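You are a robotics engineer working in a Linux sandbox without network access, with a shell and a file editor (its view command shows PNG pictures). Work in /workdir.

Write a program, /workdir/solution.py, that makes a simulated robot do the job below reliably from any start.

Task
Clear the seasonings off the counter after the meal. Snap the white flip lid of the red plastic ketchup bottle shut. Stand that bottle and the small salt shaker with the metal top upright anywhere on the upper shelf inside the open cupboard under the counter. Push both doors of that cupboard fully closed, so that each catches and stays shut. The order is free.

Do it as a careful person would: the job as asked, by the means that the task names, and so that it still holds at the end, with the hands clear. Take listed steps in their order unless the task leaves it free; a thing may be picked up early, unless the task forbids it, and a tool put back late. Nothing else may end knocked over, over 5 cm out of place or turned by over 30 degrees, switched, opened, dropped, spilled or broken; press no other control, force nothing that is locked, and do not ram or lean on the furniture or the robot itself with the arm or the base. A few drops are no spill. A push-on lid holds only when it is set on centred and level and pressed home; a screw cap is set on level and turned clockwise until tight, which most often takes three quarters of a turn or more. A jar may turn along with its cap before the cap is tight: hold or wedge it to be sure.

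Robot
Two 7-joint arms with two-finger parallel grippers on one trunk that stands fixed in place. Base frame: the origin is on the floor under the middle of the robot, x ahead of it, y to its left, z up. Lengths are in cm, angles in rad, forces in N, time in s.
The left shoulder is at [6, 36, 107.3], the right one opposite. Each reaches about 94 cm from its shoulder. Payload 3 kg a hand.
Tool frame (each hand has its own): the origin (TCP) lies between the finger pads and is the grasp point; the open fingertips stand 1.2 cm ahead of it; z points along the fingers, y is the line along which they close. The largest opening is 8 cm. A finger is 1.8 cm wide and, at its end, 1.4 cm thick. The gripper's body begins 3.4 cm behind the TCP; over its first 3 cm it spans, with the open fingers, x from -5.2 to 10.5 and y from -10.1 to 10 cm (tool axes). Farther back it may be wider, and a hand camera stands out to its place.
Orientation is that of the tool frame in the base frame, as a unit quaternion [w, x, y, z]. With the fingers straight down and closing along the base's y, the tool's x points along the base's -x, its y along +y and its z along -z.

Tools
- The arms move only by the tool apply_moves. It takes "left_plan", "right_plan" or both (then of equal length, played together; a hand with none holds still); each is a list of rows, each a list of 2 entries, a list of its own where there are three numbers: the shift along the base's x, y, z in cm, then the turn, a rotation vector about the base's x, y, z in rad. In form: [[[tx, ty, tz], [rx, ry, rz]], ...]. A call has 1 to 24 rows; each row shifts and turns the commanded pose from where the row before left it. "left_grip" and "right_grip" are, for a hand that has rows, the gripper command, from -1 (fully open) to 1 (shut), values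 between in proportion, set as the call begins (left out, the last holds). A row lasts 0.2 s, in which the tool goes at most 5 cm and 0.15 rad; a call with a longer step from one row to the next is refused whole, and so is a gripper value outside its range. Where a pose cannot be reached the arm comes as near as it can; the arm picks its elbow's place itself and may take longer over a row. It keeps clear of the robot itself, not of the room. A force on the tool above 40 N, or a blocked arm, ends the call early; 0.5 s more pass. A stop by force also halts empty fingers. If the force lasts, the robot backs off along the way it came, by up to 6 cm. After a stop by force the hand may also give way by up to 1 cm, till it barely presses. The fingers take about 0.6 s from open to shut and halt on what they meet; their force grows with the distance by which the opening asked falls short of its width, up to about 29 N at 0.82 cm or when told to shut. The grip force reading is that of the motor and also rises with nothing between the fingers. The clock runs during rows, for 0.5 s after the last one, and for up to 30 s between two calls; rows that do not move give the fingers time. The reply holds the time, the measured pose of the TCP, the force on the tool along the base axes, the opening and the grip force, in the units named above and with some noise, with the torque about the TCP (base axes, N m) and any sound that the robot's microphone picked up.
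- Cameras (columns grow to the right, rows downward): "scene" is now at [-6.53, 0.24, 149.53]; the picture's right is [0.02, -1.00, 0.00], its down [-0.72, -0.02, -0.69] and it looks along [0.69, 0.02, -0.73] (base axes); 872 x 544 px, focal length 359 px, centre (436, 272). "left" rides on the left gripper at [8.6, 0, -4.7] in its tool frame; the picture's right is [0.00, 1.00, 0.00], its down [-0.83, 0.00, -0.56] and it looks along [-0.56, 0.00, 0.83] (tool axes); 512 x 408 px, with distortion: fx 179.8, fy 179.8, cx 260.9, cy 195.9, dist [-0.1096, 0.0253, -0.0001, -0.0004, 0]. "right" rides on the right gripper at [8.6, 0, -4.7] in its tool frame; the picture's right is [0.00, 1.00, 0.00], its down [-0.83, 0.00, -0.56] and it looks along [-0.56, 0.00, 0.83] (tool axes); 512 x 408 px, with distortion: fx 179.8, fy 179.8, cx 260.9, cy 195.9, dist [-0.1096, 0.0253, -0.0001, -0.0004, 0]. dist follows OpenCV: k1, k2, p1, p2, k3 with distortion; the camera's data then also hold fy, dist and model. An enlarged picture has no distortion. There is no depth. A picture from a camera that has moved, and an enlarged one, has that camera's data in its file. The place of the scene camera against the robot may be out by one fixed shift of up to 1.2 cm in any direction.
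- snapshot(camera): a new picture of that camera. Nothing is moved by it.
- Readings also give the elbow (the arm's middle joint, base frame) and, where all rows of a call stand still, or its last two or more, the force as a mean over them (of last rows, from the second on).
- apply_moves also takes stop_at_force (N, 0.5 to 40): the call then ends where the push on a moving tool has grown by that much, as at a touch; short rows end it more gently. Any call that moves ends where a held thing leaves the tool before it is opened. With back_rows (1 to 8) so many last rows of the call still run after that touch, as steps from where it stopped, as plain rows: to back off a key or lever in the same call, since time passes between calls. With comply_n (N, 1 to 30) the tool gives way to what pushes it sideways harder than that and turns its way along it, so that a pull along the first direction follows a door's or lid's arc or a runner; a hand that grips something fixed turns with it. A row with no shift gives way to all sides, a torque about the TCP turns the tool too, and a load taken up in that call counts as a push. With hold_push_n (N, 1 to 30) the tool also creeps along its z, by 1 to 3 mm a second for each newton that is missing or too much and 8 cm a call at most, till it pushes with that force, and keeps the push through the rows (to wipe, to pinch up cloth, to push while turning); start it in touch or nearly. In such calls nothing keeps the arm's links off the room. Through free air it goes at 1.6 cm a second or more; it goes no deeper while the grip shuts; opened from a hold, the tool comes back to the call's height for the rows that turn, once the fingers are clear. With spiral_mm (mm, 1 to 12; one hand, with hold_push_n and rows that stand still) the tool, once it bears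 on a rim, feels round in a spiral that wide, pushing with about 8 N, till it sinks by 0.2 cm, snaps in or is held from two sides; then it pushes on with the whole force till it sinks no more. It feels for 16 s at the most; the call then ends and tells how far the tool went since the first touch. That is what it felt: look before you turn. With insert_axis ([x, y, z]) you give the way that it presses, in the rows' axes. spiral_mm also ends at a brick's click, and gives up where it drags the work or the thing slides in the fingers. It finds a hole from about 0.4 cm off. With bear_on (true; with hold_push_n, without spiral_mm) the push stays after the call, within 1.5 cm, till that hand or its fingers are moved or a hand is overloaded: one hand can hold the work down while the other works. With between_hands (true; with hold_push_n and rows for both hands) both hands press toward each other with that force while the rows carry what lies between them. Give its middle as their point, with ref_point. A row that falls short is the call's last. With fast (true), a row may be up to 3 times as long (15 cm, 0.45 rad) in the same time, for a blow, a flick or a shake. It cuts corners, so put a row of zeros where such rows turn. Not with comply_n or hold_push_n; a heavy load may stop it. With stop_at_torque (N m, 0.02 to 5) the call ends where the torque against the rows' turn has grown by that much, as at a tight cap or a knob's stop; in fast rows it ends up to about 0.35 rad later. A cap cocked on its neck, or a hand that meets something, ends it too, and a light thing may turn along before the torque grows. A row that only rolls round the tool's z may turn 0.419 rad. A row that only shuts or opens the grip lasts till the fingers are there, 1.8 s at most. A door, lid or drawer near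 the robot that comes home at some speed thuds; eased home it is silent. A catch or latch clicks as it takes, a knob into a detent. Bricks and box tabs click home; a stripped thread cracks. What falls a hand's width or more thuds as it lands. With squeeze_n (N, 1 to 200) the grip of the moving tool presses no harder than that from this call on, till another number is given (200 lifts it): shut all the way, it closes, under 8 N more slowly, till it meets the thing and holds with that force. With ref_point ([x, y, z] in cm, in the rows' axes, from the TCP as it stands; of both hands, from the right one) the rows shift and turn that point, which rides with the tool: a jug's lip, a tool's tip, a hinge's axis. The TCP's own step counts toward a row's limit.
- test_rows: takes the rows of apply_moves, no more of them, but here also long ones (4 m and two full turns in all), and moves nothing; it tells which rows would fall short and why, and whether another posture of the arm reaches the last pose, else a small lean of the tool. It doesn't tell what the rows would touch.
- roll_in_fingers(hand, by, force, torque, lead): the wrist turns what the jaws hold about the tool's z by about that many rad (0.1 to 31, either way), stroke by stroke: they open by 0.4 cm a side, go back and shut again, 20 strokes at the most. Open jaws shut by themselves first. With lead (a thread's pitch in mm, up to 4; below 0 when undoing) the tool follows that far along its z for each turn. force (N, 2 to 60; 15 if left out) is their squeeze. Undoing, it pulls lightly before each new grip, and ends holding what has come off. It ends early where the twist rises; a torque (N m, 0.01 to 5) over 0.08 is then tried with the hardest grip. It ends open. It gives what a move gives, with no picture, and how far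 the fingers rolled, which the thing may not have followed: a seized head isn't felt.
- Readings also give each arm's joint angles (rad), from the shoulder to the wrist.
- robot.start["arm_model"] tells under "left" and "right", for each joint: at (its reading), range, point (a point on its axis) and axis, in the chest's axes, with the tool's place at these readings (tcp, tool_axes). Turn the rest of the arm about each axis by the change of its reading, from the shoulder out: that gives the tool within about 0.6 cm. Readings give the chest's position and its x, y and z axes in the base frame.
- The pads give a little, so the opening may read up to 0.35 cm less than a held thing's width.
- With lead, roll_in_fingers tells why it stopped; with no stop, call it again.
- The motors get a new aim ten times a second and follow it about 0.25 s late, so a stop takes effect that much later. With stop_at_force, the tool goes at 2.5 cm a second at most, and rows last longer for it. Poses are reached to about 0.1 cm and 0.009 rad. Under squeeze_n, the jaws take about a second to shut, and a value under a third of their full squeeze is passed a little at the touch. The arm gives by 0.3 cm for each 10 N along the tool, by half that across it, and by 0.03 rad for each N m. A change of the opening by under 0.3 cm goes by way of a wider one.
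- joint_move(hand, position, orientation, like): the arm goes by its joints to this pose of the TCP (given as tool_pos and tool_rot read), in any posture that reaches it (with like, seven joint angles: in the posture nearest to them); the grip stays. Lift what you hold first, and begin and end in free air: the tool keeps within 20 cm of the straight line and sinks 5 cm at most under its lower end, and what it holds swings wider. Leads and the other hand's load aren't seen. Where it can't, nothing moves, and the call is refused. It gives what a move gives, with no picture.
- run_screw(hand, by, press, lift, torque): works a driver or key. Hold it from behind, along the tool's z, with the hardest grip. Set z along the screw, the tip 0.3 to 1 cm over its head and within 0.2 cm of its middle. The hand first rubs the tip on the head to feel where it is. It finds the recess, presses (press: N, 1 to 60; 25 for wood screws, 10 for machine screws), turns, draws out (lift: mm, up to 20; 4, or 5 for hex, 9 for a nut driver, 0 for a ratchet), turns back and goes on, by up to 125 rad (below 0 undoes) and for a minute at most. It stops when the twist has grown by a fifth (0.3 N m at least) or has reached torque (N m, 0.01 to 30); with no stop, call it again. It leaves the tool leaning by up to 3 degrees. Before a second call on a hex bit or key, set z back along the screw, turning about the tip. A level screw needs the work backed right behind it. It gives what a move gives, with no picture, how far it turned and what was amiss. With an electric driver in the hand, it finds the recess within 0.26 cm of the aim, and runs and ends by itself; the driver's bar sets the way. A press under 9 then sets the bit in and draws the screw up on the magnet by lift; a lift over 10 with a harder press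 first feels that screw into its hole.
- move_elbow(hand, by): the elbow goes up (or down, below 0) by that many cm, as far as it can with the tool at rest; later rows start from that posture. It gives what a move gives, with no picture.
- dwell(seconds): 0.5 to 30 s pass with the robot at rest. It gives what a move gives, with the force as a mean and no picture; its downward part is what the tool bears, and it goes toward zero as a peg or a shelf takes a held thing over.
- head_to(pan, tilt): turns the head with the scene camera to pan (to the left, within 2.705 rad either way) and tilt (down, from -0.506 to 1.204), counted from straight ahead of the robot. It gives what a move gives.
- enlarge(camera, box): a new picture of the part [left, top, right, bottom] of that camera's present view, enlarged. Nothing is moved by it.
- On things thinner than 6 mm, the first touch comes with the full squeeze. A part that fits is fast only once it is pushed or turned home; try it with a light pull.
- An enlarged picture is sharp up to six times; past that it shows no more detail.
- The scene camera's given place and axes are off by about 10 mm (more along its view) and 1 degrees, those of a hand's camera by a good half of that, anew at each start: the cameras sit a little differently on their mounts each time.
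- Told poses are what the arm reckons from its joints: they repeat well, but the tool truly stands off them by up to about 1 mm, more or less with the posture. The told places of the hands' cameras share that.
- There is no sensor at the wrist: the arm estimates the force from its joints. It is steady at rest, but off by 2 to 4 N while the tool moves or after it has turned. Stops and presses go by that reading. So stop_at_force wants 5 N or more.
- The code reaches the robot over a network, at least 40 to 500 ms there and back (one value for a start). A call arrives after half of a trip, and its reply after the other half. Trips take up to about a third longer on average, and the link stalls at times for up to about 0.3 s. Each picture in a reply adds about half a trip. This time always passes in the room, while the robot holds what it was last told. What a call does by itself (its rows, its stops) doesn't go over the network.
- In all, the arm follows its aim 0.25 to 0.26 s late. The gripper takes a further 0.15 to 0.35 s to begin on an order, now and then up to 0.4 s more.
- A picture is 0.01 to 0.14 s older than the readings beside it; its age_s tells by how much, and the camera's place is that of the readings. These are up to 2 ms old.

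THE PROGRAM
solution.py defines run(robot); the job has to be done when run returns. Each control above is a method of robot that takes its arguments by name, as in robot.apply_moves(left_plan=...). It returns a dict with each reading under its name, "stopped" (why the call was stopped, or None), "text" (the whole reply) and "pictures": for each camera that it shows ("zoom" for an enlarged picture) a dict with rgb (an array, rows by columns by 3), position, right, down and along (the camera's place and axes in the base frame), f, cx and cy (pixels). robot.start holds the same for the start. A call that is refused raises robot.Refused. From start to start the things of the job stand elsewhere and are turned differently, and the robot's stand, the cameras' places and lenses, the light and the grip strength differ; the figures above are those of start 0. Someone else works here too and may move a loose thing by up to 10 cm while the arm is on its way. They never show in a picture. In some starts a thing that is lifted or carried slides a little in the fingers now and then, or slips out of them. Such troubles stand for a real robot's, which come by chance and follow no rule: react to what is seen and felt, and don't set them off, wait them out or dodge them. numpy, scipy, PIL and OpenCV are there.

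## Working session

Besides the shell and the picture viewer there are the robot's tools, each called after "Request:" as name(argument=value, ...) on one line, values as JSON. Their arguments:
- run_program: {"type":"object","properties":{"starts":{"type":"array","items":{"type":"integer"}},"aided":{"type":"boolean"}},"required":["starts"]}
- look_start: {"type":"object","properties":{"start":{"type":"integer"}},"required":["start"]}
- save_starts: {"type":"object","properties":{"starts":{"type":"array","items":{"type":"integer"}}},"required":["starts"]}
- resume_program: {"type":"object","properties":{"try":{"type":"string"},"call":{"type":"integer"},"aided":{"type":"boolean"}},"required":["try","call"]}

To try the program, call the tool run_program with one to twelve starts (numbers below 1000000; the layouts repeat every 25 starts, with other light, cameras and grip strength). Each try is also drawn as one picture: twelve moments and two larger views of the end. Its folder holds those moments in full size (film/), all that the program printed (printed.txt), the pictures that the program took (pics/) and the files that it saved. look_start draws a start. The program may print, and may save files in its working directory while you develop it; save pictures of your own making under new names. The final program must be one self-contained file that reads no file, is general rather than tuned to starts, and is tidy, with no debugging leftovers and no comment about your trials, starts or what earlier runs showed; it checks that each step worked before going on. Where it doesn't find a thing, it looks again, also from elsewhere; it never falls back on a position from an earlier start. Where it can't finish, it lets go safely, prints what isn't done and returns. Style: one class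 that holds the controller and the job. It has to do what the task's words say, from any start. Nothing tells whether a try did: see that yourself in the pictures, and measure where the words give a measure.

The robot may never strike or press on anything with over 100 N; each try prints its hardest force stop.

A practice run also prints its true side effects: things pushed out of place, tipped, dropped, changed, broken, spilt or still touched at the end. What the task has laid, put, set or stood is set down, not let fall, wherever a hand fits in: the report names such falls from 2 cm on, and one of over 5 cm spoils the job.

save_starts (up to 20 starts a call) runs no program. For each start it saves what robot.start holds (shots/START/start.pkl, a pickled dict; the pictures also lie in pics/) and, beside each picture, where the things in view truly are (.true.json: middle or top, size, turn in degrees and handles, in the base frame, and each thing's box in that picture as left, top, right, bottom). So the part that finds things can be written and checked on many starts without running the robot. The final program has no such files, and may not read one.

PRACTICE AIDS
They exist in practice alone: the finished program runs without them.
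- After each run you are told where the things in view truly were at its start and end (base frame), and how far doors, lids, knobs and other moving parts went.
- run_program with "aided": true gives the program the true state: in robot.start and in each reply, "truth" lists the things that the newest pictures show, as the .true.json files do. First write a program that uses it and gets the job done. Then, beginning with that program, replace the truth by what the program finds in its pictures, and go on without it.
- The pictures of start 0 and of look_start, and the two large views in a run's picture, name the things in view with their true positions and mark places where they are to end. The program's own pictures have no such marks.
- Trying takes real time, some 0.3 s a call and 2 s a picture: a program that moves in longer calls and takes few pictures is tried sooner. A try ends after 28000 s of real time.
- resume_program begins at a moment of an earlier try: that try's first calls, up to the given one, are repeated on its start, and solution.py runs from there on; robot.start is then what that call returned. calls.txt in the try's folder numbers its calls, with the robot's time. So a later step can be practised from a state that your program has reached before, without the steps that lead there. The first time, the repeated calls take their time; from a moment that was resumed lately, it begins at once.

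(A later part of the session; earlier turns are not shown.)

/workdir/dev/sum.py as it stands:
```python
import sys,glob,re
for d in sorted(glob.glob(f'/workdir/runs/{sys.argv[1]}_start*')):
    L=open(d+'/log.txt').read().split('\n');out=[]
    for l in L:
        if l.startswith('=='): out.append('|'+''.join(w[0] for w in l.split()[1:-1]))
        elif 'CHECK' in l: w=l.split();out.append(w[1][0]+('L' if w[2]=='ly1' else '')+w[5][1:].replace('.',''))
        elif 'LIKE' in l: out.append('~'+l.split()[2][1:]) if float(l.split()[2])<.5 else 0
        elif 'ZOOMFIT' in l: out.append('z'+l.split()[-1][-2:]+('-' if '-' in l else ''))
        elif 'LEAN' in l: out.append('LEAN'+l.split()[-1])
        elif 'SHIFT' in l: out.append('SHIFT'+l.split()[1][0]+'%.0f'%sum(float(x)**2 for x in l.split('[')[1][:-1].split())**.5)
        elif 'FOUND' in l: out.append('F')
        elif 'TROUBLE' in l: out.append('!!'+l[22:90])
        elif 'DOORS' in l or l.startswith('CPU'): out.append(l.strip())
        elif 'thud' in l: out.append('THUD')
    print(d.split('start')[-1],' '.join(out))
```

Request:
run_program(starts=[320,322,325,326,327,328,329,330,331,333,334,337], aided=true)

```text
start 320: the program ran to its end; ended at 383 s after 186 calls; force stops 0; side effects: none; picture: runs/038_start320/film.png
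truly, at the start (base frame, cm): tomato ketchup bottle flip lid middle [92.1, -7.3, 113.0], turned to 100.0 degrees (shut 0.0, open 150.0); tomato ketchup bottle middle [90.2, -5.4, 101.2], turned -135.0 degrees; salt shaker middle [75.5, -12.0, 95.8], turned 109.0 degrees; left cupboard door middle [59.3, -4.5, 51.3], turned to 20.0 degrees (shut 0.0, open 108.0); right cupboard door middle [43.5, -73.0, 51.3], turned to 90.0 degrees (shut 0.0, open 108.0)
truly, at the end (base frame, cm): tomato ketchup bottle flip lid middle [76.0, -48.8, 72.3], turned to -0.0 degrees (shut 0.0, open 150.0); tomato ketchup bottle middle [76.0, -48.8, 62.0], turned -168.0 degrees; salt shaker middle [74.1, -60.4, 56.7], turned 67.0 degrees; left cupboard door middle [67.2, -5.5, 51.3], turned to -0.0 degrees (shut 0.0, open 108.0); right cupboard door middle [67.2, -51.1, 51.3], turned to -0.0 degrees (shut 0.0, open 108.0)
truly, parts that move: tomato ketchup bottle flip lid turns from 0 (shut) to 150 (open) degrees: 100 at the start, -0 to 100 on the way, -0 at the end; left cupboard door turns from 0 (shut) to 108 (open) degrees: 20 at the start, -0 to 20 on the way, -0 at the end; right cupboard door turns from 0 (shut) to 108 (open) degrees: 90 at the start, 0 to 90 on the way, -0 at the end; kitchen scale tare button slides from 0 (shut) to 2 (open) mm: -0 at the start, -0 to -0 on the way, -0 at the end
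The job is done.

start 322: the program ran to its end; ended at 311 s after 167 calls; force stops 0; side effects: none; picture: runs/038_start322/film.png
truly, at the start (base frame, cm): tomato ketchup bottle flip lid middle [60.7, 78.1, 113.0], turned to 100.0 degrees (shut 0.0, open 150.0); tomato ketchup bottle middle [60.9, 75.3, 101.2], turned 2.0 degrees; top cupboard shelf top [73.7, 83.3, 52.3], turned -45.0 degrees; salt shaker middle [70.0, 63.2, 95.8], turned -133.0 degrees; left cupboard door middle [30.9, 74.2, 51.3], turned to 20.0 degrees (shut 0.0, open 108.0); right cupboard door middle [68.2, 14.6, 51.3], turned to 90.0 degrees (shut 0.0, open 108.0)
truly, at the end (base frame, cm): tomato ketchup bottle flip lid middle [71.4, 57.1, 72.3], turned to -0.0 degrees (shut 0.0, open 150.0); tomato ketchup bottle middle [71.4, 57.2, 62.0], turned -7.0 degrees; top cupboard shelf top [73.7, 83.3, 52.3], turned -45.0 degrees; salt shaker middle [62.6, 64.1, 56.7], turned -134.0 degrees; left cupboard door middle [37.2, 79.0, 51.3], turned to -0.0 degrees (shut 0.0, open 108.0); right cupboard door middle [69.5, 46.8, 51.3], turned to -0.0 degrees (shut 0.0, open 108.0)
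truly, parts that move: tomato ketchup bottle flip lid turns from 0 (shut) to 150 (open) degrees: 100 at the start, -0 to 100 on the way, -0 at the end; left cupboard door turns from 0 (shut) to 108 (open) degrees: 20 at the start, -0 to 20 on the way, -0 at the end; right cupboard door turns from 0 (shut) to 108 (open) degrees: 90 at the start, 0 to 90 on the way, -0 at the end; kitchen scale tare button slides from 0 (shut) to 2 (open) mm: -0 at the start, -0 to -0 on the way, -0 at the end
The job is done.

start 325: the program ran to its end; ended at 305 s after 165 calls; force stops 0; side effects: none; picture: runs/038_start325/film.png
truly, at the start (base frame, cm): tomato ketchup bottle flip lid middle [82.9, 4.6, 113.0], turned to 100.0 degrees (shut 0.0, open 150.0); tomato ketchup bottle middle [80.8, 6.3, 101.2], turned -129.0 degrees; salt shaker middle [71.5, 33.0, 95.8], turned 22.0 degrees; left cupboard door middle [64.3, 40.5, 51.3], turned to 20.0 degrees (shut 0.0, open 108.0); right cupboard door middle [48.5, -28.0, 51.3], turned to 90.0 degrees (shut 0.0, open 108.0)
truly, at the end (base frame, cm): tomato ketchup bottle flip lid middle [80.9, -1.9, 72.3], turned to -0.0 degrees (shut 0.0, open 150.0); tomato ketchup bottle middle [80.9, -2.0, 62.0], turned -138.0 degrees; top cupboard shelf top [101.0, 16.7, 52.3], turned -90.0 degrees; salt shaker middle [79.0, 8.2, 56.7], turned -3.0 degrees; left cupboard door middle [72.2, 39.5, 51.3], turned to -0.0 degrees (shut 0.0, open 108.0); right cupboard door middle [72.2, -6.1, 51.3], turned to -0.0 degrees (shut 0.0, open 108.0)
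truly, parts that move: tomato ketchup bottle flip lid turns from 0 (shut) to 150 (open) degrees: 100 at the start, -0 to 100 on the way, -0 at the end; left cupboard door turns from 0 (shut) to 108 (open) degrees: 20 at the start, -0 to 20 on the way, -0 at the end; right cupboard door turns from 0 (shut) to 108 (open) degrees: 90 at the start, 0 to 90 on the way, -0 at the end; kitchen scale tare button slides from 0 (shut) to 2 (open) mm: -0 at the start, -0 to -0 on the way, -0 at the end
The job is done.

start 326: the program ran to its end; ended at 441 s after 225 calls; force stops 0; side effects: none; picture: runs/038_start326/film.png
truly, at the start (base frame, cm): tomato ketchup bottle flip lid middle [72.6, 33.8, 113.0], turned to 100.0 degrees (shut 0.0, open 150.0); tomato ketchup bottle middle [74.7, 32.0, 101.2], turned 48.0 degrees; top cupboard shelf top [80.8, 33.7, 52.3], turned -45.0 degrees; salt shaker middle [82.9, 24.9, 95.8], turned -16.0 degrees; left cupboard door middle [38.0, 24.7, 51.3], turned to 20.0 degrees (shut 0.0, open 108.0); right cupboard door middle [75.3, -35.0, 51.3], turned to 90.0 degrees (shut 0.0, open 108.0)
truly, at the end (base frame, cm): tomato ketchup bottle flip lid middle [75.6, 11.4, 72.3], turned to -0.0 degrees (shut 0.0, open 150.0); tomato ketchup bottle middle [75.6, 11.3, 62.0], turned 126.0 degrees; top cupboard shelf top [80.8, 33.7, 52.3], turned -45.0 degrees; salt shaker middle [66.0, 16.7, 56.7], turned -30.0 degrees; left cupboard door middle [44.3, 29.5, 51.3], turned to -0.0 degrees (shut 0.0, open 108.0); right cupboard door middle [76.6, -2.8, 51.3], turned to -0.0 degrees (shut 0.0, open 108.0); trivet middle [12.0, 78.5, 92.3], turned -45.0 degrees; oven glove middle [40.8, 86.3, 92.8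], turned 50.0 degrees; tea towel middle [31.0, 53.6, 91.7], its own corners [[34.1, 37.2, 91.5], [34.6, 37.5, 91.7], [33.9, 38.2, 91.8], [33.6, 38.2, 91.9]], 26% lying open
truly, parts that move: tomato ketchup bottle flip lid turns from 0 (shut) to 150 (open) degrees: 100 at the start, -0 to 100 on the way, -0 at the end; left cupboard door turns from 0 (shut) to 108 (open) degrees: 20 at the start, -0 to 49.8 on the way, -0 at the end; right cupboard door turns from 0 (shut) to 108 (open) degrees: 90 at the start, 0 to 90 on the way, -0 at the end; kitchen scale tare button slides from 0 (shut) to 2 (open) mm: -0 at the start, -0 to -0 on the way, -0 at the end; dial turns from 0 (shut) to 355 (open) degrees: 0 at the start, 0 to 0 on the way, 0 at the end
Trouble while trying to put the bottle and the shaker on the shelf: the left hand did not arrive (stopped in row 7 (left hand): the held thing left the tool; the commanded pose is now the measured one)
The job is done.

start 327: the program ran to its end; ended at 412 s after 197 calls; force stops 0; side effects: none; picture: runs/038_start327/film.png
truly, at the start (base frame, cm): tomato ketchup bottle flip lid middle [80.0, -17.0, 113.0], turned to 100.0 degrees (shut 0.0, open 150.0); tomato ketchup bottle middle [81.9, -19.0, 101.2], turned 43.0 degrees; salt shaker middle [73.0, -24.8, 95.8], turned -146.0 degrees; left cupboard door middle [54.3, 10.5, 51.3], turned to 20.0 degrees (shut 0.0, open 108.0); right cupboard door middle [38.5, -58.0, 51.3], turned to 90.0 degrees (shut 0.0, open 108.0)
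truly, at the end (base frame, cm): tomato ketchup bottle flip lid middle [70.9, -28.1, 72.3], turned to -0.0 degrees (shut 0.0, open 150.0); tomato ketchup bottle middle [71.0, -28.1, 62.0], turned -50.0 degrees; salt shaker middle [69.5, -46.7, 56.7], turned 154.0 degrees; left cupboard door middle [62.2, 9.5, 51.3], turned to -0.0 degrees (shut 0.0, open 108.0); right cupboard door middle [62.2, -36.1, 51.3], turned to -0.0 degrees (shut 0.0, open 108.0)
truly, parts that move: tomato ketchup bottle flip lid turns from 0 (shut) to 150 (open) degrees: 100 at the start, -0 to 100 on the way, -0 at the end; left cupboard door turns from 0 (shut) to 108 (open) degrees: 20 at the start, -0 to 20 on the way, -0 at the end; right cupboard door turns from 0 (shut) to 108 (open) degrees: 90 at the start, 0 to 90 on the way, -0 at the end; kitchen scale tare button slides from 0 (shut) to 2 (open) mm: -0 at the start, -0 to -0 on the way, -0 at the end; second drawer slides from 0 (shut) to 475 (open) mm: 0 at the start, 0 to 0 on the way, 0 at the end; top drawer slides from 0 (shut) to 475 (open) mm: 0 at the start, 0 to 0 on the way, 0 at the end
The job is done.

start 328: the program ran to its end; ended at 382 s after 181 calls; force stops 0; side effects: none; picture: runs/038_start328/film.png
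truly, at the start (base frame, cm): tomato ketchup bottle flip lid middle [89.8, 12.9, 113.0], turned to 100.0 degrees (shut 0.0, open 150.0); tomato ketchup bottle middle [87.1, 13.6, 101.2], turned -104.0 degrees; top cupboard shelf top [96.0, 21.7, 52.3], turned -90.0 degrees; salt shaker middle [96.6, 20.2, 95.8], turned -144.0 degrees; left cupboard door middle [59.4, 45.5, 51.3], turned to 20.0 degrees (shut 0.0, open 108.0); right cupboard door middle [43.5, -23.0, 51.3], turned to 90.0 degrees (shut 0.0, open 108.0)
truly, at the end (base frame, cm): tomato ketchup bottle middle [76.0, -6.6, 62.0], turned -124.0 degrees; top cupboard shelf top [96.0, 21.7, 52.3], turned -90.0 degrees; salt shaker middle [74.0, 16.5, 56.7], turned -88.0 degrees; left cupboard door middle [67.2, 44.5, 51.3], turned to -0.0 degrees (shut 0.0, open 108.0); right cupboard door middle [67.2, -1.1, 51.3], turned to -0.0 degrees (shut 0.0, open 108.0)
truly, parts that move: tomato ketchup bottle flip lid turns from 0 (shut) to 150 (open) degrees: 100 at the start, -0 to 100 on the way, -0 at the end; left cupboard door turns from 0 (shut) to 108 (open) degrees: 20 at the start, -0 to 20 on the way, -0 at the end; right cupboard door turns from 0 (shut) to 108 (open) degrees: 90 at the start, 0 to 90 on the way, -0 at the end; kitchen scale tare button slides from 0 (shut) to 2 (open) mm: -0 at the start, -0 to -0 on the way, -0 at the end; dial turns from 0 (shut) to 355 (open) degrees: 0 at the start, 0 to 0 on the way, 0 at the end
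The job is done.

start 329: the program ran to its end; ended at 367 s after 194 calls; force stops 0; side effects: none; picture: runs/038_start329/film.png
truly, at the start (base frame, cm): tomato ketchup bottle flip lid middle [83.2, 48.9, 113.0], turned to 100.0 degrees (shut 0.0, open 150.0); tomato ketchup bottle middle [85.8, 48.4, 101.2], turned 78.0 degrees; salt shaker middle [76.8, 42.9, 95.8], turned 116.0 degrees; left cupboard door middle [45.1, 31.7, 51.3], turned to 20.0 degrees (shut 0.0, open 108.0); right cupboard door middle [82.4, -27.9, 51.3], turned to 90.0 degrees (shut 0.0, open 108.0)
truly, at the end (base frame, cm): tomato ketchup bottle flip lid middle [82.9, 16.7, 72.3], turned to -0.0 degrees (shut 0.0, open 150.0); tomato ketchup bottle middle [82.8, 16.7, 62.0], turned 79.0 degrees; salt shaker middle [74.1, 22.7, 56.7], turned 142.0 degrees; left cupboard door middle [51.4, 36.5, 51.3], turned to -0.0 degrees (shut 0.0, open 108.0); right cupboard door middle [83.6, 4.3, 51.3], turned to -0.0 degrees (shut 0.0, open 108.0)
truly, parts that move: tomato ketchup bottle flip lid turns from 0 (shut) to 150 (open) degrees: 100 at the start, -0 to 100 on the way, -0 at the end; left cupboard door turns from 0 (shut) to 108 (open) degrees: 20 at the start, -0 to 45.8 on the way, -0 at the end; right cupboard door turns from 0 (shut) to 108 (open) degrees: 90 at the start, 0 to 90 on the way, -0 at the end; kitchen scale tare button slides from 0 (shut) to 2 (open) mm: -0 at the start, -0 to -0 on the way, -0 at the end; dial turns from 0 (shut) to 355 (open) degrees: 0 at the start, 0 to 0 on the way, 0 at the end
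The job is done.

start 330: the program ran to its end; ended at 372 s after 184 calls; force stops 0; side effects: none; picture: runs/038_start330/film.png
truly, at the start (base frame, cm): tomato ketchup bottle flip lid middle [59.1, -0.9, 113.0], turned to 100.0 degrees (shut 0.0, open 150.0); tomato ketchup bottle middle [61.4, -2.4, 101.2], turned 57.0 degrees; top cupboard shelf top [91.0, -13.3, 52.3], turned -90.0 degrees; salt shaker middle [81.3, -10.9, 95.8], turned -7.0 degrees; left cupboard door middle [54.3, 10.5, 51.3], turned to 20.0 degrees (shut 0.0, open 108.0); right cupboard door middle [38.5, -58.0, 51.3], turned to 90.0 degrees (shut 0.0, open 108.0)
truly, at the end (base frame, cm): tomato ketchup bottle flip lid middle [70.9, -28.7, 72.3], turned to -0.0 degrees (shut 0.0, open 150.0); tomato ketchup bottle middle [70.9, -28.6, 62.0], turned 39.0 degrees; salt shaker middle [69.7, -46.1, 56.7], turned -89.0 degrees; left cupboard door middle [62.2, 9.5, 51.3], turned to -0.0 degrees (shut 0.0, open 108.0); right cupboard door middle [62.2, -36.1, 51.3], turned to -0.0 degrees (shut 0.0, open 108.0)
truly, parts that move: tomato ketchup bottle flip lid turns from 0 (shut) to 150 (open) degrees: 100 at the start, -0 to 100 on the way, -0 at the end; left cupboard door turns from 0 (shut) to 108 (open) degrees: 20 at the start, -0 to 20 on the way, -0 at the end; right cupboard door turns from 0 (shut) to 108 (open) degrees: 90 at the start, 0 to 90 on the way, -0 at the end; kitchen scale tare button slides from 0 (shut) to 2 (open) mm: -0 at the start, -0 to -0 on the way, -0 at the end; second drawer slides from 0 (shut) to 475 (open) mm: 0 at the start, 0 to 0 on the way, 0 at the end
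The job is done.

start 331: the program ran to its end; ended at 395 s after 211 calls; force stops 0; side effects: none; picture: runs/038_start331/film.png
truly, at the start (base frame, cm): tomato ketchup bottle flip lid middle [85.0, 6.7, 113.0], turned to 100.0 degrees (shut 0.0, open 150.0); tomato ketchup bottle middle [83.7, 9.1, 101.2], turned -151.0 degrees; salt shaker middle [83.6, 23.3, 95.8], turned 56.0 degrees; left cupboard door middle [59.4, 35.5, 51.3], turned to 20.0 degrees (shut 0.0, open 108.0); right cupboard door middle [43.5, -33.0, 51.3], turned to 90.0 degrees (shut 0.0, open 108.0)
truly, at the end (base frame, cm): tomato ketchup bottle flip lid middle [75.3, -17.3, 72.7], turned to 12.2 degrees (shut 0.0, open 150.0); tomato ketchup bottle middle [75.4, -17.3, 62.0], turned 95.0 degrees; left cupboard door middle [67.2, 34.5, 51.3], turned to -0.0 degrees (shut 0.0, open 108.0); right cupboard door middle [67.2, -11.1, 51.3], turned to -0.0 degrees (shut 0.0, open 108.0)
truly, parts that move: tomato ketchup bottle flip lid turns from 0 (shut) to 150 (open) degrees: 100 at the start, -0 to 100 on the way, 12.2 at the end; left cupboard door turns from 0 (shut) to 108 (open) degrees: 20 at the start, -0 to 20 on the way, -0 at the end; right cupboard door turns from 0 (shut) to 108 (open) degrees: 90 at the start, 0 to 90 on the way, -0 at the end; kitchen scale tare button slides from 0 (shut) to 2 (open) mm: -0 at the start, -0 to -0 on the way, -0 at the end
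Trouble while trying to put the bottle on the shelf: the bottle slid in the fingers
The job is done.

start 333: the program ran to its end; ended at 423 s after 246 calls; force stops 0; side effects: none; picture: runs/038_start333/film.png
truly, at the start (base frame, cm): tomato ketchup bottle flip lid middle [82.1, 3.0, 113.0], turned to 100.0 degrees (shut 0.0, open 150.0); tomato ketchup bottle middle [79.5, 2.3, 101.2], turned -75.0 degrees; top cupboard shelf top [101.0, -23.3, 52.3], turned -90.0 degrees; salt shaker middle [91.5, -28.9, 95.8], turned -166.0 degrees; left cupboard door middle [64.3, 0.5, 51.3], turned to 20.0 degrees (shut 0.0, open 108.0); right cupboard door middle [48.5, -68.0, 51.3], turned to 90.0 degrees (shut 0.0, open 108.0)
truly, at the end (base frame, cm): tomato ketchup bottle flip lid middle [80.4, -53.6, 72.3], turned to -0.0 degrees (shut 0.0, open 150.0); tomato ketchup bottle middle [80.5, -53.6, 62.0], turned -106.0 degrees; salt shaker middle [79.2, -41.0, 56.7], turned -169.0 degrees; left cupboard door middle [72.2, -0.5, 51.3], turned to -0.0 degrees (shut 0.0, open 108.0); right cupboard door middle [72.2, -46.1, 51.3], turned to -0.0 degrees (shut 0.0, open 108.0)
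truly, parts that move: tomato ketchup bottle flip lid turns from 0 (shut) to 150 (open) degrees: 100 at the start, -0 to 100 on the way, -0 at the end; left cupboard door turns from 0 (shut) to 108 (open) degrees: 20 at the start, -0 to 20 on the way, -0 at the end; right cupboard door turns from 0 (shut) to 108 (open) degrees: 90 at the start, 0 to 90 on the way, -0 at the end; kitchen scale tare button slides from 0 (shut) to 2 (open) mm: -0 at the start, -0 to -0 on the way, -0 at the end; dial turns from 0 (shut) to 355 (open) degrees: 0 at the start, 0 to 0 on the way, 0 at the end
Trouble while trying to put the bottle and the shaker on the shelf: the shaker slid in the fingers
The job is done.

start 334: the program ran to its end; ended at 346 s after 197 calls; force stops 0; side effects: none; picture: runs/038_start334/film.png
truly, at the start (base frame, cm): tomato ketchup bottle flip lid middle [71.1, 58.7, 113.0], turned to 100.0 degrees (shut 0.0, open 150.0); tomato ketchup bottle middle [70.8, 61.4, 101.2], turned -173.0 degrees; top cupboard shelf top [73.8, 83.2, 52.3], turned -45.0 degrees; salt shaker middle [61.2, 77.4, 95.8], turned -157.0 degrees; left cupboard door middle [31.0, 74.2, 51.3], turned to 20.0 degrees (shut 0.0, open 108.0); right cupboard door middle [68.2, 14.5, 51.3], turned to 90.0 degrees (shut 0.0, open 108.0)
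truly, at the end (base frame, cm): tomato ketchup bottle flip lid middle [77.2, 51.2, 72.3], turned to -0.0 degrees (shut 0.0, open 150.0); tomato ketchup bottle middle [77.2, 51.1, 62.0], turned -179.0 degrees; top cupboard shelf top [73.8, 83.2, 52.3], turned -45.0 degrees; salt shaker middle [66.0, 59.9, 56.7], turned -44.0 degrees; left cupboard door middle [37.3, 79.0, 51.3], turned to -0.0 degrees (shut 0.0, open 108.0); right cupboard door middle [69.5, 46.7, 51.3], turned to -0.0 degrees (shut 0.0, open 108.0)
truly, parts that move: tomato ketchup bottle flip lid turns from 0 (shut) to 150 (open) degrees: 100 at the start, -0 to 100 on the way, -0 at the end; left cupboard door turns from 0 (shut) to 108 (open) degrees: 20 at the start, -0 to 20 on the way, -0 at the end; right cupboard door turns from 0 (shut) to 108 (open) degrees: 90 at the start, 0 to 90 on the way, -0 at the end; kitchen scale tare button slides from 0 (shut) to 2 (open) mm: -0 at the start, -0 to -0 on the way, -0 at the end
Trouble while trying to put the bottle and the shaker on the shelf: the left hand did not arrive (stopped in row 7 (left hand): the held thing left the tool; the commanded pose is now the measured one)
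The job is done.

start 337: the program ran to its end; ended at 318 s after 177 calls; force stops 0; side effects: none; picture: runs/038_start337/film.png
truly, at the start (base frame, cm): tomato ketchup bottle flip lid middle [92.1, 24.6, 113.0], turned to 100.0 degrees (shut 0.0, open 150.0); tomato ketchup bottle middle [92.1, 21.9, 101.2], turned 1.0 degrees; salt shaker middle [79.4, 27.5, 95.8], turned -104.0 degrees; left cupboard door middle [59.3, 55.5, 51.3], turned to 20.0 degrees (shut 0.0, open 108.0); right cupboard door middle [43.5, -13.0, 51.3], turned to 90.0 degrees (shut 0.0, open 108.0)
truly, at the end (base frame, cm): tomato ketchup bottle flip lid middle [76.2, 10.6, 72.3], turned to -0.0 degrees (shut 0.0, open 150.0); tomato ketchup bottle middle [76.1, 10.6, 62.0], turned 70.0 degrees; top cupboard shelf top [96.0, 31.7, 52.3], turned -90.0 degrees; salt shaker middle [74.6, 20.8, 56.7], turned -88.0 degrees; left cupboard door middle [67.2, 54.5, 51.3], turned to -0.0 degrees (shut 0.0, open 108.0); right cupboard door middle [67.2, 8.9, 51.3], turned to -0.0 degrees (shut 0.0, open 108.0)
truly, parts that move: tomato ketchup bottle flip lid turns from 0 (shut) to 150 (open) degrees: 100 at the start, -0 to 100 on the way, -0 at the end; left cupboard door turns from 0 (shut) to 108 (open) degrees: 20 at the start, -0 to 20 on the way, -0 at the end; right cupboard door turns from 0 (shut) to 108 (open) degrees: 90 at the start, 0 to 90 on the way, -0 at the end; kitchen scale tare button slides from 0 (shut) to 2 (open) mm: -0 at the start, -0 to -0 on the way, -0 at the end; dial turns from 0 (shut) to 355 (open) degrees: 0 at the start, 0 to 0 on the way, 0 at the end
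The job is done.
```

```bash
cd /workdir; python3 dev/sum.py 038; grep -n "" runs/038_start331/log.txt | sed -n '38,215p' | grep -v "PIC\|joint" | cut -c1-210
```

```text
320 |lotk b45 F s27 F |stls b34 |ptbatsots z12 s13 ~.47 z10 s10 |ptbots b37 b39 |strd |stld |ctlh |ctrh CPU 56
322 |lotk b44 F s17 F |stls b21 |ptbatsots z23 s18 ~.48 z19 s18 |ptbots b29 b34 |strd |stld |ctlh |ctrh CPU 48
325 |lotk b39 F s24 F |stls b29 |ptbatsots z21 s18 z17 s10 |ptbots b36 b45 |strd |stld |ctlh |ctrh CPU 55
326 |lotk b29 F s25 F |stls b34 |ptbatsots z18 s19 !!the left hand did not arrive (stopped in row 7 (left hand): the held |ftsa s18 F |ptbatsots z18 s19 ~.26 z16 s16 |ptbots b25 ~.46 b30 |strd |stld |ctlh |ctrh CPU 78
327 |lotk b40 F s21 F |stls b14 |ptbatsots z16 s14 ~.27 ~.37 z12 s15 |ptbots b35 b41 |strd |stld |ctlh |ctrh CPU 61
328 |lotk b38 F s24 F |stls b20 |ptbatsots b37 b39 |ptsots z17 s18 ~.46 ~.44 ~.41 z19 s19 |strd |stld |ctlh |ctrh CPU 50
329 |lotk b37 F s19 F |stls b35 |ptbatsots z15 s16 ~.34 ~.37 z23 s16 |ptbots b46 b42 |strd |stld |ctlh |ctrh CPU 53
330 |lotk b33 F s28 F |stls b39 |ptbatsots z21 s20 ~.42 ~.37 z16 s16 |ptbots b39 b39 |strd |stld |ctlh |ctrh CPU 62
331 |lotk b45 F s24 F |stls b19 |ptbatsots z21 s15 ~.46 z15 s13 |ptbots b39 ~.28 !!the bottle slid in the fingers') |ptbd LEAN-1.2 b40 |ptbots b39 b39 |strd |stld |ctlh |ctrh CPU 65
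333 |lotk b44 F s24 F |stls b40 |ptbatsots z18 s19 ~0.01 !!the shaker slid in the fingers') |ptsd LEAN-4.8 LEAN8.2 LEAN-6.6 z18 s19 |ptbatsots z19 s18 z10 s07 |ptbots b35 b30 |strd |stld |ctlh |ctrh CPU 71
334 |lotk b44 F s26 F |stls b24 |ptbatsots z15 s14 !!the left hand did not arrive (stopped in row 7 (left hand): the held |ftsa s18 F |ptbatsots z16 s17 ~.38 ~.37 z15 s16 |ptbots b39 b37 |strd |stld |ctlh |ctrh CPU 60
337 |lotk b35 F s19 F |stls b36 |ptbatsots z14 s13 z20 s17 |ptbots b39 b43 |strd |stld |ctlh |ctrh CPU 49
38:   FOUND bottle [83.82  9.18] yaw -153 91.4 lying False lid True vouched False
39:   FIND shaker ly0 n6 fit 0.14 ev 65 at [83.77 23.35  0.  ]
40:   FIND shaker ly1 n6 fit 0.05 ev 24 at [83.5   8.81  3.66]
45:   CHECK shaker ly0 z91 fit 0.24 ev 17 d [0.05 0.15 0.  ]
46:   FOUND shaker [83.78 23.43] yaw -90 91.4 lying False lid False vouched False
58:   KITCHEN [66.23 12.23  0.  ] [19.47 92.45] {'left': array([-0.27,  0.19,  0.32, -0.01,  0.01, -0.01]), 'right': array([ 0.33,  0.19, -1.03, -0.  , -0.01,  0.01])}
59:== snap the lid shut 27
60:  90.9 apply l p[55.11, -2.48, 78.96] gap 0.0 F[2.8, -0.5, 4.6]   | b[83.7, 9.1, 101.2] tilt 0 s[83.6, 23.3, 95.8] tilt 0 [100.0, 20.0, 90.0]
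64:   CHECK bottle ly0 z91 fit 0.19 ev 8 d [ 0.04  0.04 -0.03]
65:   FIND bottle ly0 n1 fit 0.12 ev 4 at [76.88 10.12  1.67]
66:  97.1 apply l p[85.57, 2.92, 113.36] gap 0.0 F[3.5, -0.5, 4.2]   | b[83.7, 9.1, 101.2] tilt 0 s[83.6, 23.3, 95.8] tilt 0 [100.0, 20.0, 90.0]
67: 101.4 apply l p[83.67, 7.88, 114.32] gap 0.0 F[4.4, 0.0, 3.9]   | b[83.7, 9.1, 101.2] tilt 0 s[83.6, 23.3, 95.8] tilt 0 [25.5, 20.0, 90.0]
68: 105.7 apply l p[82.98, 9.13, 113.17] gap 0.0 F[-0.4, -0.6, 1.3] click stopped in row 18 (left hand): the force on the tool changed by as muc | b[83.7, 9.1, 101.2] tilt 0 s[83.6, 23.3, 95.8] tilt 0 [-0.0, 20
69: 107.1 apply l p[83.06, 9.14, 118.24] gap 0.0 F[-0.7, -0.8, -0.8]   | b[83.7, 9.1, 101.2] tilt 0 s[83.6, 23.3, 95.8] tilt 0 [-0.0, 20.0, 90.0]
70:== put the bottle and the shaker on the shelf 28
71: 118.6 apply l p[83.06, 9.15, 118.23] gap 7.99 F[-0.6, -1.1, -0.7]   | b[83.7, 9.1, 101.2] tilt 0 s[83.6, 23.3, 95.8] tilt 0 [-0.0, 20.0, 90.0]
77:   ZOOMFIT 0.21
79:   CHECK shaker ly0 z91 fit 0.15 ev 9 d [-0.09  0.04  0.  ]
80: 126.5 apply l p[83.8, 23.37, 97.93] gap 7.99 F[-0.2, -0.6, 0.3]   | b[83.7, 9.1, 101.2] tilt 0 s[83.6, 23.3, 95.8] tilt 0 [-0.0, 20.0, 90.0]
81: 128.1 apply l p[83.8, 23.37, 97.91] gap 3.51 F[0.3, -1.0, 0.0]   | b[83.7, 9.1, 101.2] tilt 0 s[83.6, 23.3, 95.8] tilt 0 [-0.0, 20.0, 90.0]
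83: 129.6 apply l p[83.8, 23.49, 100.04] gap 3.51 F[0.1, -1.0, -1.0]   | b[83.7, 9.1, 101.2] tilt 0 s[83.6, 23.4, 97.9] tilt 0 [-0.0, 20.0, 90.0]
85:   LIKE shaker 0.88
86: 132.2 apply l p[74.32, 19.43, 100.06] gap 3.51 F[1.2, -0.9, -1.5]   | b[83.7, 9.1, 101.2] tilt 0 s[74.2, 19.3, 97.9] tilt 0 [-0.0, 20.0, 90.0]
88:   LIKE shaker 0.50
89: 134.4 apply l p[65.1, 15.55, 100.06] gap 3.51 F[-0.3, 0.3, -0.4]   | b[83.7, 9.1, 101.2] tilt 0 s[64.9, 15.4, 97.9] tilt 0 [-0.0, 20.0, 90.0]
91:   LIKE shaker 0.46
92: 136.1 apply l p[60.32, 13.49, 100.02] gap 3.51 F[-0.6, 0.3, -2.5]   | b[83.7, 9.1, 101.2] tilt 0 s[60.2, 13.3, 97.9] tilt 1 [-0.0, 20.0, 90.0]
94:   LIKE shaker 0.56
102: 148.2 apply l p[67.65, -0.01, 60.81] gap 3.48 F[0.9, 0.9, -2.0]   | b[83.7, 9.1, 101.2] tilt 0 s[67.4, -0.2, 58.5] tilt 1 [-0.0, 20.0, 90.0]
104:   LIKE shaker 0.68
105: 150.6 apply l p[70.75, 1.56, 60.95] gap 3.48 F[0.0, -0.4, -1.9]   | b[83.7, 9.1, 101.2] tilt 0 s[70.5, 1.3, 58.7] tilt 1 [-0.0, 20.0, 90.0]
107:   LIKE shaker 0.76
108: 152.8 apply l p[73.87, 3.17, 60.87] gap 3.48 F[-0.3, -0.1, -1.3]   | b[83.7, 9.1, 101.2] tilt 0 s[73.6, 2.9, 58.6] tilt 1 [-0.0, 20.0, 90.0]
110:   LIKE shaker 0.83
111: 155.7 apply l p[73.9, 3.2, 58.96] gap 3.48 F[0.8, -0.2, 0.3]  stopped in row 10 (left hand): the force on the tool changed by as muc | b[83.7, 9.1, 101.2] tilt 0 s[73.6, 3.0, 56.7] tilt 1 [-0.0, 20.0, 90.0
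112: 156.9 apply l p[73.9, 3.2, 58.95] gap 4.18 F[0.3, -0.2, 0.4]   | b[83.7, 9.1, 101.2] tilt 0 s[73.7, 2.9, 56.7] tilt 0 [-0.0, 20.0, 90.0]
113: 157.9 apply l p[73.91, 3.18, 58.75] gap 4.18 F[0.0, 0.4, 0.6]   | b[83.7, 9.1, 101.2] tilt 0 s[73.7, 2.9, 56.7] tilt 0 [-0.0, 20.0, 90.0]
114: 159.0 apply l p[73.93, 3.16, 58.63] gap 4.88 F[1.0, 0.5, 0.7]   | b[83.7, 9.1, 101.2] tilt 0 s[73.7, 2.9, 56.7] tilt 0 [-0.0, 20.0, 90.0]
115: 159.8 apply l p[73.92, 3.17, 58.52] gap 4.88 F[0.4, -0.3, -0.8]   | b[83.7, 9.1, 101.2] tilt 0 s[73.7, 2.9, 56.7] tilt 0 [-0.0, 20.0, 90.0]
116: 160.8 apply l p[73.91, 3.17, 58.51] gap 5.59 F[0.3, -0.3, -1.0]   | b[83.7, 9.1, 101.2] tilt 0 s[73.7, 2.9, 56.7] tilt 0 [-0.0, 20.0, 90.0]
117: 161.7 apply l p[73.81, 3.23, 58.39] gap 5.59 F[-0.4, 0.1, 0.5]   | b[83.7, 9.1, 101.2] tilt 0 s[73.7, 2.9, 56.7] tilt 0 [-0.0, 20.0, 90.0]
118: 162.9 apply l p[73.81, 3.23, 58.39] gap 7.99 F[-0.5, 0.2, 0.3]   | b[83.7, 9.1, 101.2] tilt 0 s[73.7, 2.9, 56.7] tilt 0 [-0.0, 20.0, 90.0]
119: 165.1 apply l p[68.76, 0.65, 64.0] gap 7.99 F[-1.2, -0.1, -0.2]   | b[83.7, 9.1, 101.2] tilt 0 s[73.7, 2.9, 56.7] tilt 0 [-0.0, 20.0, 90.0]
122:   ZOOMFIT 0.15
124:   CHECK shaker ly0 z52 fit 0.13 ev 8 d [-0.15 -0.18  0.  ]
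125:== put the bottle on the shelf 40
135:   CHECK bottle ly0 z91 fit 0.39 ev 20 d [-0.25 -0.19 -0.07]
136:   FIND bottle ly0 n1 fit 0.43 ev 22 at [85.08  9.64  2.34]
137: 192.6 apply r p[83.74, 9.19, 110.03] gap 7.99 F[0.3, 0.8, -1.5]   | b[83.7, 9.1, 101.2] tilt 0 s[73.7, 2.9, 56.7] tilt 0 [-0.0, 20.0, 90.0]
138: 194.2 apply r p[83.83, 9.17, 110.03] gap 3.89 F[0.4, 2.4, 0.5]   | b[83.7, 9.1, 101.2] tilt 0 s[73.7, 2.9, 56.7] tilt 0 [-0.0, 20.0, 90.0]
140: 195.5 apply r p[83.84, 9.17, 111.96] gap 3.89 F[-0.4, 0.7, -4.5]   | b[83.7, 9.1, 103.1] tilt 0 s[73.7, 2.9, 56.7] tilt 0 [-0.0, 20.0, 90.0]
142:   LIKE bottle 0.90
143: 197.4 apply r p[75.39, 10.86, 112.0] gap 3.92 F[1.0, 2.3, -3.1]   | b[75.4, 10.1, 102.3] tilt 4 s[73.7, 2.9, 56.7] tilt 0 [12.1, 20.0, 90.0]
145:   LIKE bottle 0.28
146: 199.7 apply r p[75.45, 10.89, 111.03] gap 3.92 F[-0.6, -1.1, 0.4]  stopped in row 6 (right hand): the force on the tool changed by as muc | b[75.4, 10.2, 101.3] tilt 4 s[73.7, 2.9, 56.7] tilt 0 [12.1, 20.0
147:TROUBLE RuntimeError('the bottle slid in the fingers')
148:== put the bottle down 47
149: 201.0 apply r p[75.45, 10.89, 111.03] gap 3.92 F[1.7, -0.3, -0.1]  stopped in row 3 (right hand): the force on the tool changed by as muc | b[75.4, 10.2, 101.3] tilt 4 s[73.7, 2.9, 56.7] tilt 0 [12.1, 20.0
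158:   LEAN bottle [75.79 10.13 91.47] -1.2
162: 220.6 apply r p[75.42, 10.87, 111.03] gap 4.62 F[0.0, -0.8, -1.2]   | b[75.5, 10.0, 101.3] tilt 3 s[73.7, 2.9, 56.7] tilt 0 [12.7, 20.0, 90.0]
163: 221.7 apply r p[75.43, 10.87, 110.7] gap 4.62 F[0.6, 0.1, 0.9]   | b[75.5, 10.0, 101.3] tilt 3 s[73.7, 2.9, 56.7] tilt 0 [12.7, 20.0, 90.0]
164: 222.9 apply r p[75.43, 10.86, 110.7] gap 5.33 F[0.7, 0.0, 1.0]   | b[75.6, 9.9, 101.2] tilt 2 s[73.7, 2.9, 56.7] tilt 0 [12.6, 20.0, 90.0]
165: 223.8 apply r p[75.41, 10.98, 110.52] gap 5.33 F[0.8, -0.7, -1.4]   | b[75.6, 9.9, 101.2] tilt 2 s[73.7, 2.9, 56.7] tilt 0 [12.6, 20.0, 90.0]
166: 224.8 apply r p[75.41, 10.97, 110.51] gap 6.07 F[0.2, 0.0, -2.2]   | b[75.6, 9.7, 101.2] tilt 1 s[73.7, 2.9, 56.7] tilt 0 [12.5, 20.0, 90.0]
167: 225.7 apply r p[75.43, 10.85, 110.49] gap 6.07 F[1.4, -0.3, 0.9]   | b[75.6, 9.7, 101.2] tilt 1 s[73.7, 2.9, 56.7] tilt 0 [12.5, 20.0, 90.0]
168: 226.9 apply r p[75.39, 10.83, 110.47] gap 7.99 F[-0.2, -1.5, 0.6]   | b[75.7, 9.5, 101.2] tilt 0 s[73.7, 2.9, 56.7] tilt 0 [12.5, 20.0, 90.0]
169: 229.0 apply r p[67.76, 8.54, 110.41] gap 7.99 F[-0.8, 1.2, 3.2]   | b[75.7, 9.5, 101.2] tilt 0 s[73.7, 2.9, 56.7] tilt 0 [12.5, 20.0, 90.0]
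171:   CHECK bottle ly0 z91 fit 0.40 ev 20 d [-0.24 -0.4   0.03]
172:   FIND bottle ly0 n1 fit 0.43 ev 22 at [77.4   9.96  2.38]
173:== put the bottle on the shelf 50
181:   CHECK bottle ly0 z91 fit 0.39 ev 19 d [-0.26 -0.73 -0.02]
182:   FIND bottle ly0 n1 fit 0.40 ev 20 at [75.53  9.25  1.62]
183: 250.9 apply r p[75.77, 10.08, 110.01] gap 7.99 F[-2.2, 0.3, 3.7]   | b[75.7, 9.5, 101.2] tilt 0 s[73.7, 2.9, 56.7] tilt 0 [12.5, 20.0, 90.0]
184: 253.3 apply r p[75.83, 10.15, 110.01] gap 3.92 F[-2.0, 0.8, 6.7]   | b[75.8, 9.6, 101.2] tilt 0 s[73.7, 2.9, 56.7] tilt 0 [12.5, 20.0, 90.0]
186: 254.6 apply r p[75.77, 10.17, 111.86] gap 3.92 F[-2.4, -0.9, 1.7]   | b[75.7, 9.7, 103.0] tilt 1 s[73.7, 2.9, 56.7] tilt 0 [12.5, 20.0, 90.0]
188:   LIKE bottle 0.80
189: 257.0 apply r p[67.04, 10.09, 111.9] gap 3.92 F[-2.2, -0.2, 2.8]   | b[67.2, 9.7, 103.1] tilt 1 s[73.7, 2.9, 56.7] tilt 0 [12.4, 20.0, 90.0]
191:   LIKE bottle 0.64
192: 259.3 apply r p[58.38, 10.17, 111.89] gap 3.92 F[-1.6, -0.3, 2.4]   | b[58.6, 9.8, 103.1] tilt 1 s[73.7, 2.9, 56.7] tilt 0 [12.4, 20.0, 90.0]
194:   LIKE bottle 0.58
204: 273.0 apply r p[69.17, -15.83, 72.88] gap 3.92 F[-1.2, -0.2, -2.2]   | b[68.6, -15.7, 64.0] tilt 0 s[73.7, 2.9, 56.7] tilt 0 [12.3, 20.0, 90.0]
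206:   LIKE bottle 0.65
207: 275.4 apply r p[72.52, -16.74, 72.95] gap 3.92 F[1.4, 0.5, -4.7]   | b[72.0, -16.6, 64.1] tilt 0 s[73.7, 2.9, 56.7] tilt 0 [12.2, 20.0, 90.0]
209:   LIKE bottle 0.63
210: 277.7 apply r p[75.96, -17.51, 72.88] gap 3.92 F[-1.5, 0.8, -0.8]   | b[75.4, -17.3, 64.0] tilt 1 s[73.7, 2.9, 56.7] tilt 0 [12.2, 20.0, 90.0]
212:   LIKE bottle 0.71
213: 280.7 apply r p[76.01, -17.48, 70.94] gap 3.92 F[0.7, -1.5, 0.9]  stopped in row 11 (right hand): the force on the tool changed by as mu | b[75.4, -17.3, 62.1] tilt 0 s[73.7, 2.9, 56.7] tilt 0 [12.2, 20.0,
214: 282.0 apply r p[76.01, -17.48, 70.94] gap 4.74 F[-1.3, -1.0, 0.4]   | b[75.4, -17.3, 62.0] tilt 0 s[73.7, 2.9, 56.7] tilt 0 [12.2, 20.0, 90.0]
215: 283.0 apply r p[75.9, -17.48, 70.62] gap 4.74 F[2.0, -1.1, -0.1]   | b[75.4, -17.3, 62.0] tilt 0 s[73.7, 2.9, 56.7] tilt 0 [12.2, 20.0, 90.0]
```

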